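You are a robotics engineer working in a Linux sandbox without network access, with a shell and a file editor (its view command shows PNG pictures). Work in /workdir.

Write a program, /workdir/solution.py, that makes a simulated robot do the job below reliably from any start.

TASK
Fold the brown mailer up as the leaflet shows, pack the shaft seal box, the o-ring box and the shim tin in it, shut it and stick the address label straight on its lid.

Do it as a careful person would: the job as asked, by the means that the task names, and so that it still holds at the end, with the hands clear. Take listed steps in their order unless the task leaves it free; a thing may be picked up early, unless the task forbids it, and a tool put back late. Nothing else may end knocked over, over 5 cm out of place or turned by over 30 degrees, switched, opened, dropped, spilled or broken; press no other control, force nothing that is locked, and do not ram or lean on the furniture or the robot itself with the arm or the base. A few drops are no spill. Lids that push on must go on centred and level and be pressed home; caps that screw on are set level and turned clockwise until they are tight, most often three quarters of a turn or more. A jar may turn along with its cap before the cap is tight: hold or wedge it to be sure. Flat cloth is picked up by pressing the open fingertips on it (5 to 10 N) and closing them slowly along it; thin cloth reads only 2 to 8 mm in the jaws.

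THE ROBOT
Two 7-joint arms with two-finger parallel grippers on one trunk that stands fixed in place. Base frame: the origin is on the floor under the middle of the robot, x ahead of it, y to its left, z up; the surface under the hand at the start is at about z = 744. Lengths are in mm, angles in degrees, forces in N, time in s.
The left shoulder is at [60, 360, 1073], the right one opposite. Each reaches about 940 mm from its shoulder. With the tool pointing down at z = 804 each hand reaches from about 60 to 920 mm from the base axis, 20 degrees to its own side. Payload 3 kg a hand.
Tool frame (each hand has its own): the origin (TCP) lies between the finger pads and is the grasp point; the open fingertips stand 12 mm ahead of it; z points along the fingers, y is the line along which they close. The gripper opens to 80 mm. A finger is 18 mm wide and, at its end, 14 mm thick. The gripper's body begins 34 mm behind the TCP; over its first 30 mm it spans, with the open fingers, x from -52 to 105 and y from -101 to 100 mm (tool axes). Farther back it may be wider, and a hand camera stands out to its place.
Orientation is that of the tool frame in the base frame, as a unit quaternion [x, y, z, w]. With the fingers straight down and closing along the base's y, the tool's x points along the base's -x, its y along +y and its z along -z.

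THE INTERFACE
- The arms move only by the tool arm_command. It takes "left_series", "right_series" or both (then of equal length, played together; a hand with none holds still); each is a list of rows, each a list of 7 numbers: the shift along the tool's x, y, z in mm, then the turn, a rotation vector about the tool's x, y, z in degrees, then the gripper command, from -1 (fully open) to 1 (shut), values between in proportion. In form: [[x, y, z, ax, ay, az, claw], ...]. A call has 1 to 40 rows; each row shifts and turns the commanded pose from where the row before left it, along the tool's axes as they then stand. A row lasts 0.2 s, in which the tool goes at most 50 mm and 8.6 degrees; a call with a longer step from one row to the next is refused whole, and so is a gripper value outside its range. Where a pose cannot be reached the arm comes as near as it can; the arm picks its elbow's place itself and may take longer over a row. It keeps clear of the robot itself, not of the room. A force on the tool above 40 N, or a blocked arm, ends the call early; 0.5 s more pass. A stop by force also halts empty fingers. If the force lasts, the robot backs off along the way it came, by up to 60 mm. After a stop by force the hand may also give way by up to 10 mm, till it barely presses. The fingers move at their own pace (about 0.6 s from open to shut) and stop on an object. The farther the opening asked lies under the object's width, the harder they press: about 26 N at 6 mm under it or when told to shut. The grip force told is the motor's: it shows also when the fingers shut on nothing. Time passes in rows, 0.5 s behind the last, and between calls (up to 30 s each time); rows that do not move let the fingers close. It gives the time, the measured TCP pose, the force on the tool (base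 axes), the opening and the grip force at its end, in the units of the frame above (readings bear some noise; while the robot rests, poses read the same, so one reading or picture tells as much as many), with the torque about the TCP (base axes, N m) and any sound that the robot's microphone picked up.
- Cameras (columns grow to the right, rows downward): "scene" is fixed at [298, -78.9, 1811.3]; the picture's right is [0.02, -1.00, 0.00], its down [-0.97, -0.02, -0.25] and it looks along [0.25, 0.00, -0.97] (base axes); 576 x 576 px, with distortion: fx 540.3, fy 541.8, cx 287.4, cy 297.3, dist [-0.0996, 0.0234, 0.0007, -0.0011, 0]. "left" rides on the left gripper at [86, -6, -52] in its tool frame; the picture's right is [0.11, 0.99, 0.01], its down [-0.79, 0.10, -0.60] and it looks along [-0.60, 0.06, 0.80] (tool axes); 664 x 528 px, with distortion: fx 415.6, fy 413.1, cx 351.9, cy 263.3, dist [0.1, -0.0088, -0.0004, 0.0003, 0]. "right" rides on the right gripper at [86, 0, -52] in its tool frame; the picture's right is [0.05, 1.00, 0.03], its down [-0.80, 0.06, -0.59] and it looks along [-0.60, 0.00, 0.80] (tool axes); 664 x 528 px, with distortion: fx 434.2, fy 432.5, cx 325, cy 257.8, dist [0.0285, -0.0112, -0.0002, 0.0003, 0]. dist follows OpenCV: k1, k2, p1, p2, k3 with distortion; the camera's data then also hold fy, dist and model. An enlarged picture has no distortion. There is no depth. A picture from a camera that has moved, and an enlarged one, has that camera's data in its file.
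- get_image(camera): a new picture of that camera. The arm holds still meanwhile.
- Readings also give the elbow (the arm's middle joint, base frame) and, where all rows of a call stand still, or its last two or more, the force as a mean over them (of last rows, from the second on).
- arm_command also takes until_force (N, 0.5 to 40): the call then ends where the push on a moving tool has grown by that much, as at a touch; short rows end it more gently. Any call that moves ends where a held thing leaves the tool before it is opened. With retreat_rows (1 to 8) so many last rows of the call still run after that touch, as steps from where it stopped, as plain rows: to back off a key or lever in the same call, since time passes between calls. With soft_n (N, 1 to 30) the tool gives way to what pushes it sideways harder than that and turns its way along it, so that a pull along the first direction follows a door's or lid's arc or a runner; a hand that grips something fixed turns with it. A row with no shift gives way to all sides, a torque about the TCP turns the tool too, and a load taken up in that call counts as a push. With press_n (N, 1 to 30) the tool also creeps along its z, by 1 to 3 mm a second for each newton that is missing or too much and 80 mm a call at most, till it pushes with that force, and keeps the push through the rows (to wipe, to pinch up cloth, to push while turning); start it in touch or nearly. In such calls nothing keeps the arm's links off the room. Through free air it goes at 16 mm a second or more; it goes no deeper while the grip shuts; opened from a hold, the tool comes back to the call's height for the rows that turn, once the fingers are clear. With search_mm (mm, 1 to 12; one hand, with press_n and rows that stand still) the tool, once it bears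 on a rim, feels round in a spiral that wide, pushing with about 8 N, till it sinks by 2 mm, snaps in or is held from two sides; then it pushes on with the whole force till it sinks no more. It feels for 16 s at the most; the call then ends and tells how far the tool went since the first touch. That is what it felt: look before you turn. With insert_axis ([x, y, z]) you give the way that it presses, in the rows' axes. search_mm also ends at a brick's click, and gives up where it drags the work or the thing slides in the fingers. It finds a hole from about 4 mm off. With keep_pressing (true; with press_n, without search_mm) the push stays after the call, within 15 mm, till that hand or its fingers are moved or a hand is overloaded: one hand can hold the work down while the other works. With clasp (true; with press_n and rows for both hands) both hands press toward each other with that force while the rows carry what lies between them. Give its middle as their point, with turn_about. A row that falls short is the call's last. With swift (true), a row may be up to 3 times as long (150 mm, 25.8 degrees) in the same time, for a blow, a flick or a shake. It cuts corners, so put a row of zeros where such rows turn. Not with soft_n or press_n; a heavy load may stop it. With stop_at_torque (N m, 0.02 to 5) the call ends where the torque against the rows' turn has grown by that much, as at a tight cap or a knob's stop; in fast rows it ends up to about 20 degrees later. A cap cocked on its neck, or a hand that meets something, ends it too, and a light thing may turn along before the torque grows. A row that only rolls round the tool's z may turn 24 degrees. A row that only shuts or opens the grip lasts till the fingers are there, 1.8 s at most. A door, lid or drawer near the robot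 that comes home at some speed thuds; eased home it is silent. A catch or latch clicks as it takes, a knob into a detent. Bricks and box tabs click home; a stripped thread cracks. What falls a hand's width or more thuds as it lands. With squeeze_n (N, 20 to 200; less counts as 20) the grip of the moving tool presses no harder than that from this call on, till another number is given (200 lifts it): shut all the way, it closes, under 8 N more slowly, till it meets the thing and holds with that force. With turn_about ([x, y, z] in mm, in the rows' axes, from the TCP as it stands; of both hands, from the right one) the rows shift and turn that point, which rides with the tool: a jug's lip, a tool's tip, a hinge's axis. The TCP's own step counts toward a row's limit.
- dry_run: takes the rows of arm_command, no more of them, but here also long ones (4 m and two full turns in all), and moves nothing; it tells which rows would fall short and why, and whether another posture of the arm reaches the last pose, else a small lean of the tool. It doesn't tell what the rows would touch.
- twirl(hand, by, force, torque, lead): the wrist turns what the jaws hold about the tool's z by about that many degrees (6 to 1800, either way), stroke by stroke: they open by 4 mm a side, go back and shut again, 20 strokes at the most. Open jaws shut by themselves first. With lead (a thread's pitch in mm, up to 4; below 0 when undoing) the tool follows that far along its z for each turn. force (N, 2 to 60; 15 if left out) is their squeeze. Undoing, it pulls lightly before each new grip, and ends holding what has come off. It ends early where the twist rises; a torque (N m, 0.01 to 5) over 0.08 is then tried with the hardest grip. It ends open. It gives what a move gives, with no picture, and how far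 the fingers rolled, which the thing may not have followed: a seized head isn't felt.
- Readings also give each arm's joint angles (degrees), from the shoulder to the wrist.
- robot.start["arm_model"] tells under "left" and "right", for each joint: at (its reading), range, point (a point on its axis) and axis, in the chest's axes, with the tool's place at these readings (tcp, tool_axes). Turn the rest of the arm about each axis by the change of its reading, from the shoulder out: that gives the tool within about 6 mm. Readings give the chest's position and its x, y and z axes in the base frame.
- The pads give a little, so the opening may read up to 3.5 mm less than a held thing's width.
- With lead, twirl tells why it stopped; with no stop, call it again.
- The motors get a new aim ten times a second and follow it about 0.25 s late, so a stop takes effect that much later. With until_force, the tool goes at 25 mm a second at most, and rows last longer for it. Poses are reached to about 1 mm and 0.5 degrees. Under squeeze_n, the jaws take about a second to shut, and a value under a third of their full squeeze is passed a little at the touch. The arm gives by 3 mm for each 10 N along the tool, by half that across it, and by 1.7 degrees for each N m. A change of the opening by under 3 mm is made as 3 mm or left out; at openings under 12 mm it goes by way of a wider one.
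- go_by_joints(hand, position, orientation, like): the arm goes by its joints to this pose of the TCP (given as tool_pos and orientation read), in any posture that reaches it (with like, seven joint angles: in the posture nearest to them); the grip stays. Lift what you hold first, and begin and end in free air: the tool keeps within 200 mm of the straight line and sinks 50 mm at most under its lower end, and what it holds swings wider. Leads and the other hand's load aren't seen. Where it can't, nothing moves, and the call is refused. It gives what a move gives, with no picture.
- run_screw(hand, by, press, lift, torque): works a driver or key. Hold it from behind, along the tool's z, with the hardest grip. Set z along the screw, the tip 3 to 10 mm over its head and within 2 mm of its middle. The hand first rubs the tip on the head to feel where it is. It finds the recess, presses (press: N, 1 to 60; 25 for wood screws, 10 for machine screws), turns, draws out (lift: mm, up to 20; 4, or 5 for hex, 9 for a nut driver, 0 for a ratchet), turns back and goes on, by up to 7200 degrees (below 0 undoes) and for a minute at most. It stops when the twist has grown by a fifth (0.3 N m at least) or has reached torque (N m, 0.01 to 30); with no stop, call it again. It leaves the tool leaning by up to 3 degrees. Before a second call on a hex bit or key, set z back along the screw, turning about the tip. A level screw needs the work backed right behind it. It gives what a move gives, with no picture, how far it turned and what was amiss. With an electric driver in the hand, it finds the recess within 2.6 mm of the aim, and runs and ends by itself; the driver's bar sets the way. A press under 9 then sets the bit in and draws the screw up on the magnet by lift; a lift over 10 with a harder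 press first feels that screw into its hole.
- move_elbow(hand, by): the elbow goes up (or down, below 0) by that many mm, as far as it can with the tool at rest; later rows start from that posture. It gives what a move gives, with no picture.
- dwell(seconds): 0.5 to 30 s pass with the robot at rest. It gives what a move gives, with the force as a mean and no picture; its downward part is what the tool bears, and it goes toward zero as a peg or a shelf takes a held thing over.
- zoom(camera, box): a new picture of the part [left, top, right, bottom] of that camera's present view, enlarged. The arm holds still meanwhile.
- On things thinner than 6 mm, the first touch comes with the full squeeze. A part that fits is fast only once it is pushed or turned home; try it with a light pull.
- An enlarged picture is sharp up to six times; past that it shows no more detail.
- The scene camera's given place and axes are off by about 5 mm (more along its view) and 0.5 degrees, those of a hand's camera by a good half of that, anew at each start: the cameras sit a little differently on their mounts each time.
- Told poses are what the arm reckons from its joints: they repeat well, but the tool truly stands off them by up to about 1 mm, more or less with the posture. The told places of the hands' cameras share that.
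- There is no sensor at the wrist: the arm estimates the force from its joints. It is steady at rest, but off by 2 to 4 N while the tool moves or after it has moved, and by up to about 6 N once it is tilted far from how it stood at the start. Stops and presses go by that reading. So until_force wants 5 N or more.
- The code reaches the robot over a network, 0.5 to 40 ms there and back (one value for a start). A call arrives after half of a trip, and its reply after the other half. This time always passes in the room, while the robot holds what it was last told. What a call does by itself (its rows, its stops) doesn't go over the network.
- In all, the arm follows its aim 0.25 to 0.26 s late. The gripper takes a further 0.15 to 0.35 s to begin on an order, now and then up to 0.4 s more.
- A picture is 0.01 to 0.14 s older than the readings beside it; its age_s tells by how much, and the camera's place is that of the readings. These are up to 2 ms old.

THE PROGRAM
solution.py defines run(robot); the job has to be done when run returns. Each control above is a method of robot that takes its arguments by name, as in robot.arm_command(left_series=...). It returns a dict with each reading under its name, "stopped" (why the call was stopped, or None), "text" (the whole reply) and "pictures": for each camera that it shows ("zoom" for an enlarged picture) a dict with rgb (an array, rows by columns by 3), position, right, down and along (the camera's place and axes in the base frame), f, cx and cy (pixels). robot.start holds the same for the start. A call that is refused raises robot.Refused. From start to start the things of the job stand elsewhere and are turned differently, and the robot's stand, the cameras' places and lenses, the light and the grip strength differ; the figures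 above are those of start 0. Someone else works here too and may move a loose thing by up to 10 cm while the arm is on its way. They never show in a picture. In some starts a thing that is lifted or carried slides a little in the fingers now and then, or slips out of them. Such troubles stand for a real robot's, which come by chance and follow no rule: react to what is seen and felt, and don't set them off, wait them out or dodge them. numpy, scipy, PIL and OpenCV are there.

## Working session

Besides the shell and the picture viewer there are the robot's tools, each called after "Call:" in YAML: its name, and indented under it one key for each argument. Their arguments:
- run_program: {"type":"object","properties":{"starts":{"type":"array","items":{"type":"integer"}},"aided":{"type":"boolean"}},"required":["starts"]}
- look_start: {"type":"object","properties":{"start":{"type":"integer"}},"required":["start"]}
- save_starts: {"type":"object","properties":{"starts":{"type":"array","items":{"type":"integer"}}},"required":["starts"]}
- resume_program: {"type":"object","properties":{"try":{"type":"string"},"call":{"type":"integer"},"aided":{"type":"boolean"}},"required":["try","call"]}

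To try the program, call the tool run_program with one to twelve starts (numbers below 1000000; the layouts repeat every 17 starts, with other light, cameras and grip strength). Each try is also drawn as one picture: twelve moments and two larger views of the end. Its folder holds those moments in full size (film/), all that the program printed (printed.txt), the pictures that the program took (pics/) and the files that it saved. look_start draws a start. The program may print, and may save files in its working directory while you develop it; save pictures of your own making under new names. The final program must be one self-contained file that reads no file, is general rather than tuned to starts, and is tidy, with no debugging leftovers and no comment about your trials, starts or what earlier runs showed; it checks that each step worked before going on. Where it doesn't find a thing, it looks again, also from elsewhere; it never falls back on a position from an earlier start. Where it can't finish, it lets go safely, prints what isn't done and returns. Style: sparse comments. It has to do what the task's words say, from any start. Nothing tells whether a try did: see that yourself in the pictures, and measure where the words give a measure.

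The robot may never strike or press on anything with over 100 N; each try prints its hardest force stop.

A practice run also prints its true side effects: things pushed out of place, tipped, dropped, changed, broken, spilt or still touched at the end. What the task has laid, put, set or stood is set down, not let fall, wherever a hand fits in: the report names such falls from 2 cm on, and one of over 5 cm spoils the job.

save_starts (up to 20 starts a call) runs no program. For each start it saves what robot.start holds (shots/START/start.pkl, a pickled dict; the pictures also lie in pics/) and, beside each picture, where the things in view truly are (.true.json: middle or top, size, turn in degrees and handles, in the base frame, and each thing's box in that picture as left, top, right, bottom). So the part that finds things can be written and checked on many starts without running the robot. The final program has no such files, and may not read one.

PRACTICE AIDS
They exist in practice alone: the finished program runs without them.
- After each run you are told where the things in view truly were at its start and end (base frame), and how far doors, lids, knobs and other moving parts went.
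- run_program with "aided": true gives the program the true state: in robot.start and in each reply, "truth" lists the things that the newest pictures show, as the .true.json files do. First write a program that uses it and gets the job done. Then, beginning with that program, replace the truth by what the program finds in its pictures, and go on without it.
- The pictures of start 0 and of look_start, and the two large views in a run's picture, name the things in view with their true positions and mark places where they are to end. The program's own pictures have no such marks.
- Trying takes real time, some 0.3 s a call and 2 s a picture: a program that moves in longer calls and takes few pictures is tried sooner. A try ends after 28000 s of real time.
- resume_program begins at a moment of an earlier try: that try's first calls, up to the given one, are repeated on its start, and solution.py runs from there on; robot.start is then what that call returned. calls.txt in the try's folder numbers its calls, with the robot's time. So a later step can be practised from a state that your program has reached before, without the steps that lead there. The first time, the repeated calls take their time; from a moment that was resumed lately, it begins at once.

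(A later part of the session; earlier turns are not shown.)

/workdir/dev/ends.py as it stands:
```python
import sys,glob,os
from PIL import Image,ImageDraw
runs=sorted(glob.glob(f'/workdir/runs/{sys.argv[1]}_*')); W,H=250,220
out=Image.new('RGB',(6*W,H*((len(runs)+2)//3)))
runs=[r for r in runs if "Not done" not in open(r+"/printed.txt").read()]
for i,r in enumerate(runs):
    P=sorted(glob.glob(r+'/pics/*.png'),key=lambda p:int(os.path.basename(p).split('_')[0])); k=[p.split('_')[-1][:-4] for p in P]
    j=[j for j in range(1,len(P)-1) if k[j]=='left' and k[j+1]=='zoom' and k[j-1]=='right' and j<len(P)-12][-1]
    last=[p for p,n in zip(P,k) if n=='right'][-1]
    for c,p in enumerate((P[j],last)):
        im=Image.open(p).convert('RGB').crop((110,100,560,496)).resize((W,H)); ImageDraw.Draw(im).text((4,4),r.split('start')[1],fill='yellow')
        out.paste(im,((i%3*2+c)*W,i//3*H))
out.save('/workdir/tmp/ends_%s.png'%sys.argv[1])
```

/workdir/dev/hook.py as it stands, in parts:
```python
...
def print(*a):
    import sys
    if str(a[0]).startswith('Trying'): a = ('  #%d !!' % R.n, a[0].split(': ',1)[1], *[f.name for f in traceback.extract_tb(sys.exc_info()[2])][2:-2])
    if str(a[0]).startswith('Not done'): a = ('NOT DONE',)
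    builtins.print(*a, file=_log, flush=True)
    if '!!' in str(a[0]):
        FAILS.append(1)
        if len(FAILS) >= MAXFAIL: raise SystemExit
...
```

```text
truly, parts that move: brown mailer right inner wall turns from 90 (shut) to 0 (open) degrees: 0 at the start, 0 to 109.4 on the way, 91.1 at the end; brown mailer right wall top turns from 90 (shut) to 0 (open) degrees: 0 at the start, 0 to 98.3 on the way, 88.3 at the end; brown mailer right front ear turns from 90 (shut) to 0 (open) degrees: -0 at the start, -0 to 152.6 on the way, 89.5 at the end; brown mailer right outer wall turns from 90 (shut) to 0 (open) degrees: -0 at the start, -0.2 to 90.4 on the way, 89.6 at the end; brown mailer right back ear turns from 90 (shut) to 0 (open) degrees: 0 at the start, -37.8 to 150.6 on the way, 89.5 at the end; brown mailer front wall turns from 90 (shut) to 0 (open) degrees: 0 at the start, 0 to 127.9 on the way, 89.2 at the end; brown mailer left lid wing turns from 90 (shut) to 0 (open) degrees: 0 at the start, -0.1 to 155.9 on the way, 89.3 at the end; brown mailer left back ear turns from 90 (shut) to 0 (open) degrees: 0 at the start, -37.8 to 153.7 on the way, 89.5 at the end
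Trying to fold and lock the right side: the shim tin slipped out
Trying to fold and lock the right side: the shim tin slipped out

start 830039: the program ran to its end; ended at 932 s after 620 calls; force stops 0; side effects: none; picture: runs/134_start830039/film.png
truly, at the start (base frame, mm): brown mailer middle [509.0, -57.0, 746.0], turned -81.0 degrees; shaft seal box middle [648.0, 323.0, 754.0], turned 12.0 degrees; brown mailer inside top [512.0, -56.0, 747.0], turned -81.0 degrees; o-ring box middle [796.0, 110.0, 752.0], turned 170.0 degrees; shim tin middle [636.0, 228.0, 753.0], turned 161.0 degrees; address label middle [618.0, -300.0, 819.0], turned -106.0 degrees; label feeder middle [656.0, -311.0, 782.0], turned -106.0 degrees; brown mailer right inner wall middle [539.0, -249.0, 746.0], turned to 0.0 degrees (shut 90.0, open 0.0); brown mailer right wall top middle [533.0, -215.0, 746.0], turned to 0.0 degrees (shut 90.0, open 0.0); brown mailer right outer wall middle [528.0, -180.0, 746.0], turned to -0.0 degrees (shut 90.0, open 0.0); brown mailer left inner wall middle [478.0, 135.0, 746.0], turned to 0.0 degrees (shut 90.0, open 0.0); brown mailer right back ear middle [615.0, -158.0, 746.0], turned to 0.0 degrees (shut 90.0, open 0.0); brown mailer right front ear middle [439.0, -186.0, 746.0], turned to -0.0 degrees (shut 90.0, open 0.0); brown mailer left wall top middle [484.0, 101.0, 746.0], turned to 0.0 degrees (shut 90.0, open 0.0); brown mailer left back ear middle [579.0, 72.0, 746.0], turned to 0.0 degrees (shut 90.0, open 0.0); brown mailer right lid wing middle [703.0, -133.0, 746.0], turned to 0.0 degrees (shut 90.0, open 0.0)
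truly, at the end (base frame, mm): brown mailer middle [525.0, 37.0, 746.0], turned -106.0 degrees; address label middle [519.0, 17.0, 808.0], turned -106.0 degrees; brown mailer left wall top middle [550.0, 124.0, 809.0], turned to 79.7 degrees (shut 90.0, open 0.0); label feeder middle [656.0, -311.0, 782.0], turned -106.0 degrees; brown mailer right wall top middle [500.0, -50.0, 809.0], turned to 86.5 degrees (shut 90.0, open 0.0); brown mailer left outer wall middle [551.0, 127.0, 778.0], turned to 89.6 degrees (shut 90.0, open 0.0); brown mailer left lid wing middle [548.0, 115.0, 783.0], turned to 91.3 degrees (shut 90.0, open 0.0); brown mailer left inner wall middle [549.0, 120.0, 779.0], turned to 99.5 degrees (shut 90.0, open 0.0); brown mailer right outer wall middle [499.0, -53.0, 778.0], turned to 89.6 degrees (shut 90.0, open 0.0); brown mailer right lid wing middle [503.0, -42.0, 783.0], turned to 89.1 degrees (shut 90.0, open 0.0); brown mailer right inner wall middle [501.0, -46.0, 778.0], turned to 92.8 degrees (shut 90.0, open 0.0); brown mailer right front ear middle [468.0, -40.0, 776.0], turned to 89.5 degrees (shut 90.0, open 0.0); brown mailer lid middle [525.0, 37.0, 806.0], turned to 91.3 degrees (shut 90.0, open 0.0); brown mailer front wall middle [468.0, 54.0, 777.0], turned to 89.4 degrees (shut 90.0, open 0.0); brown mailer tuck flap middle [471.0, 53.0, 776.0], turned to 88.3 degrees (shut 90.0, open 0.0); brown mailer back wall middle [581.0, 21.0, 777.0], turned to 91.0 degrees (shut 90.0, open 0.0)
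truly, parts that move: brown mailer right inner wall turns from 90 (shut) to 0 (open) degrees: 0 at the start, -0.1 to 110 on the way, 92.8 at the end; brown mailer right wall top turns from 90 (shut) to 0 (open) degrees: 0 at the start, -0.1 to 98.7 on the way, 86.5 at the end; brown mailer right outer wall turns from 90 (shut) to 0 (open) degrees: -0 at the start, -0.1 to 90.4 on the way, 89.6 at the end; brown mailer left inner wall turns from 90 (shut) to 0 (open) degrees: 0 at the start, 0 to 109.5 on the way, 99.5 at the end; brown mailer right back ear turns from 90 (shut) to 0 (open) degrees: 0 at the start, -36.8 to 152.3 on the way, 89.5 at the end; brown mailer right front ear turns from 90 (shut) to 0 (open) degrees: -0 at the start, -0 to 152.7 on the way, 89.5 at the end; brown mailer left wall top turns from 90 (shut) to 0 (open) degrees: 0 at the start, -0.2 to 98.3 on the way, 79.7 at the end; brown mailer left back ear turns from 90 (shut) to 0 (open) degrees: 0 at the start, -36.8 to 153.5 on the way, 89.5 at the end
```

```bash
cd /workdir && OMP_NUM_THREADS=1 python3 dev/ends.py 134
```

```text
(no output)
```

View /workdir/tmp/ends_134.png

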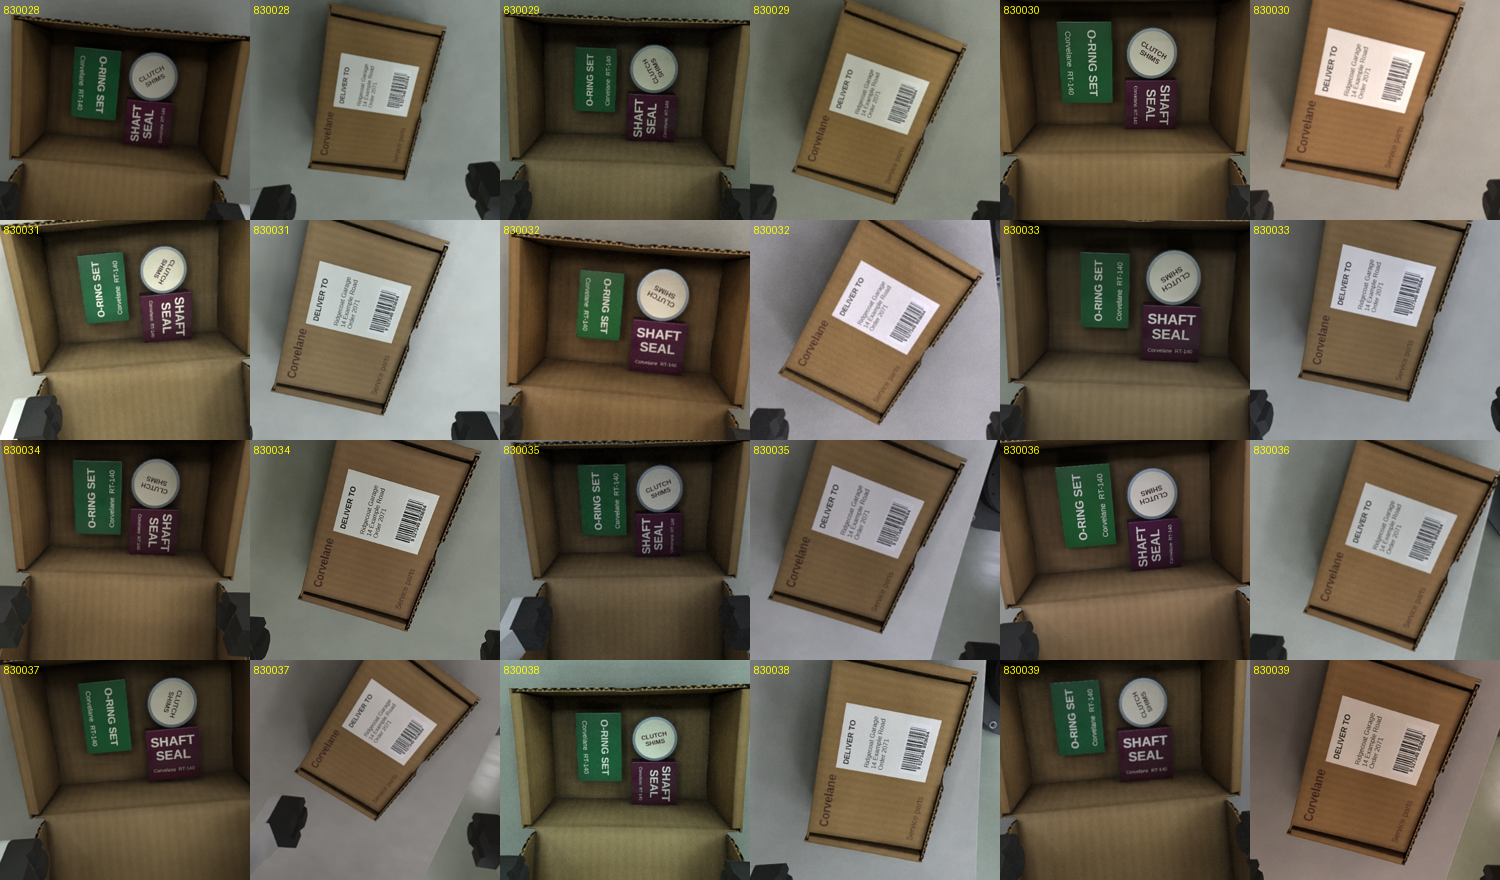

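```bash
cd /workdir && cmp solution.py runs/134_start830039/solution.py && echo "same as tested"; grep -nE "^(import|from) " solution.py; grep -nEi "open\(|pickle|truth|imwrite|debug|todo|start [0-9]|trial" solution.py; grep -n "print(" solution.py; python3 - <<'EOF'
import ast,re
s=open('solution.py').read(); t=ast.parse(s)
names=[n.name for n in ast.walk(t) if isinstance(n,(ast.FunctionDef,ast.ClassDef))]
print('unused:',[n for n in set(names) if len(re.findall(r'\b'+n+r'\b',s))<2])
EOF
cat runs/134_*/printed.txt
```

```text
same as tested
6:import itertools
7:import re
8:from collections import namedtuple
9:from contextlib import contextmanager, suppress
11:import cv2
12:import numpy as np
13:from scipy.spatial.transform import Rotation
518:def without_print(image):
524:    return without_print(np.minimum(red + blue - 2 * green, 2 * (red - green)) / 0.55 - 0.1)
529:    return without_print(np.minimum(green - red, 2 * (green - blue)) / 0.5 - 0.1)
1359:        beyond = self.depth(self.footprint([self.M])[..., :3]).max()
1475:    def footprint(self, frames):
1483:        outline = self.footprint(places)
1519:            room = clearance(self.footprint(frames), self.arms.fixtures.values())
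1632:        outline = self.footprint(route).reshape(-1, 4) + [0, 0, 0, margin - 15]
1930:        print(f"While packing, {mishap}")
2091:            print(f"Trying to {name}: {trouble}")
2104:        print("Not done:", "; ".join(name for name, *_ in steps))
unused: ['run']
Trying to raise the front wall: the shim tin slipped out
Trying to raise the back wall: the o-ring box is not gripped
Trying to raise the front wall: the shim tin is not gripped
Trying to fold and lock the right side: the o-ring box slipped out
Trying to fold and lock the left side: the side wall's tabs did not click home
Trying to fold and lock the right side: the shim tin slipped out
Trying to fold and lock the right side: the shim tin slipped out
```

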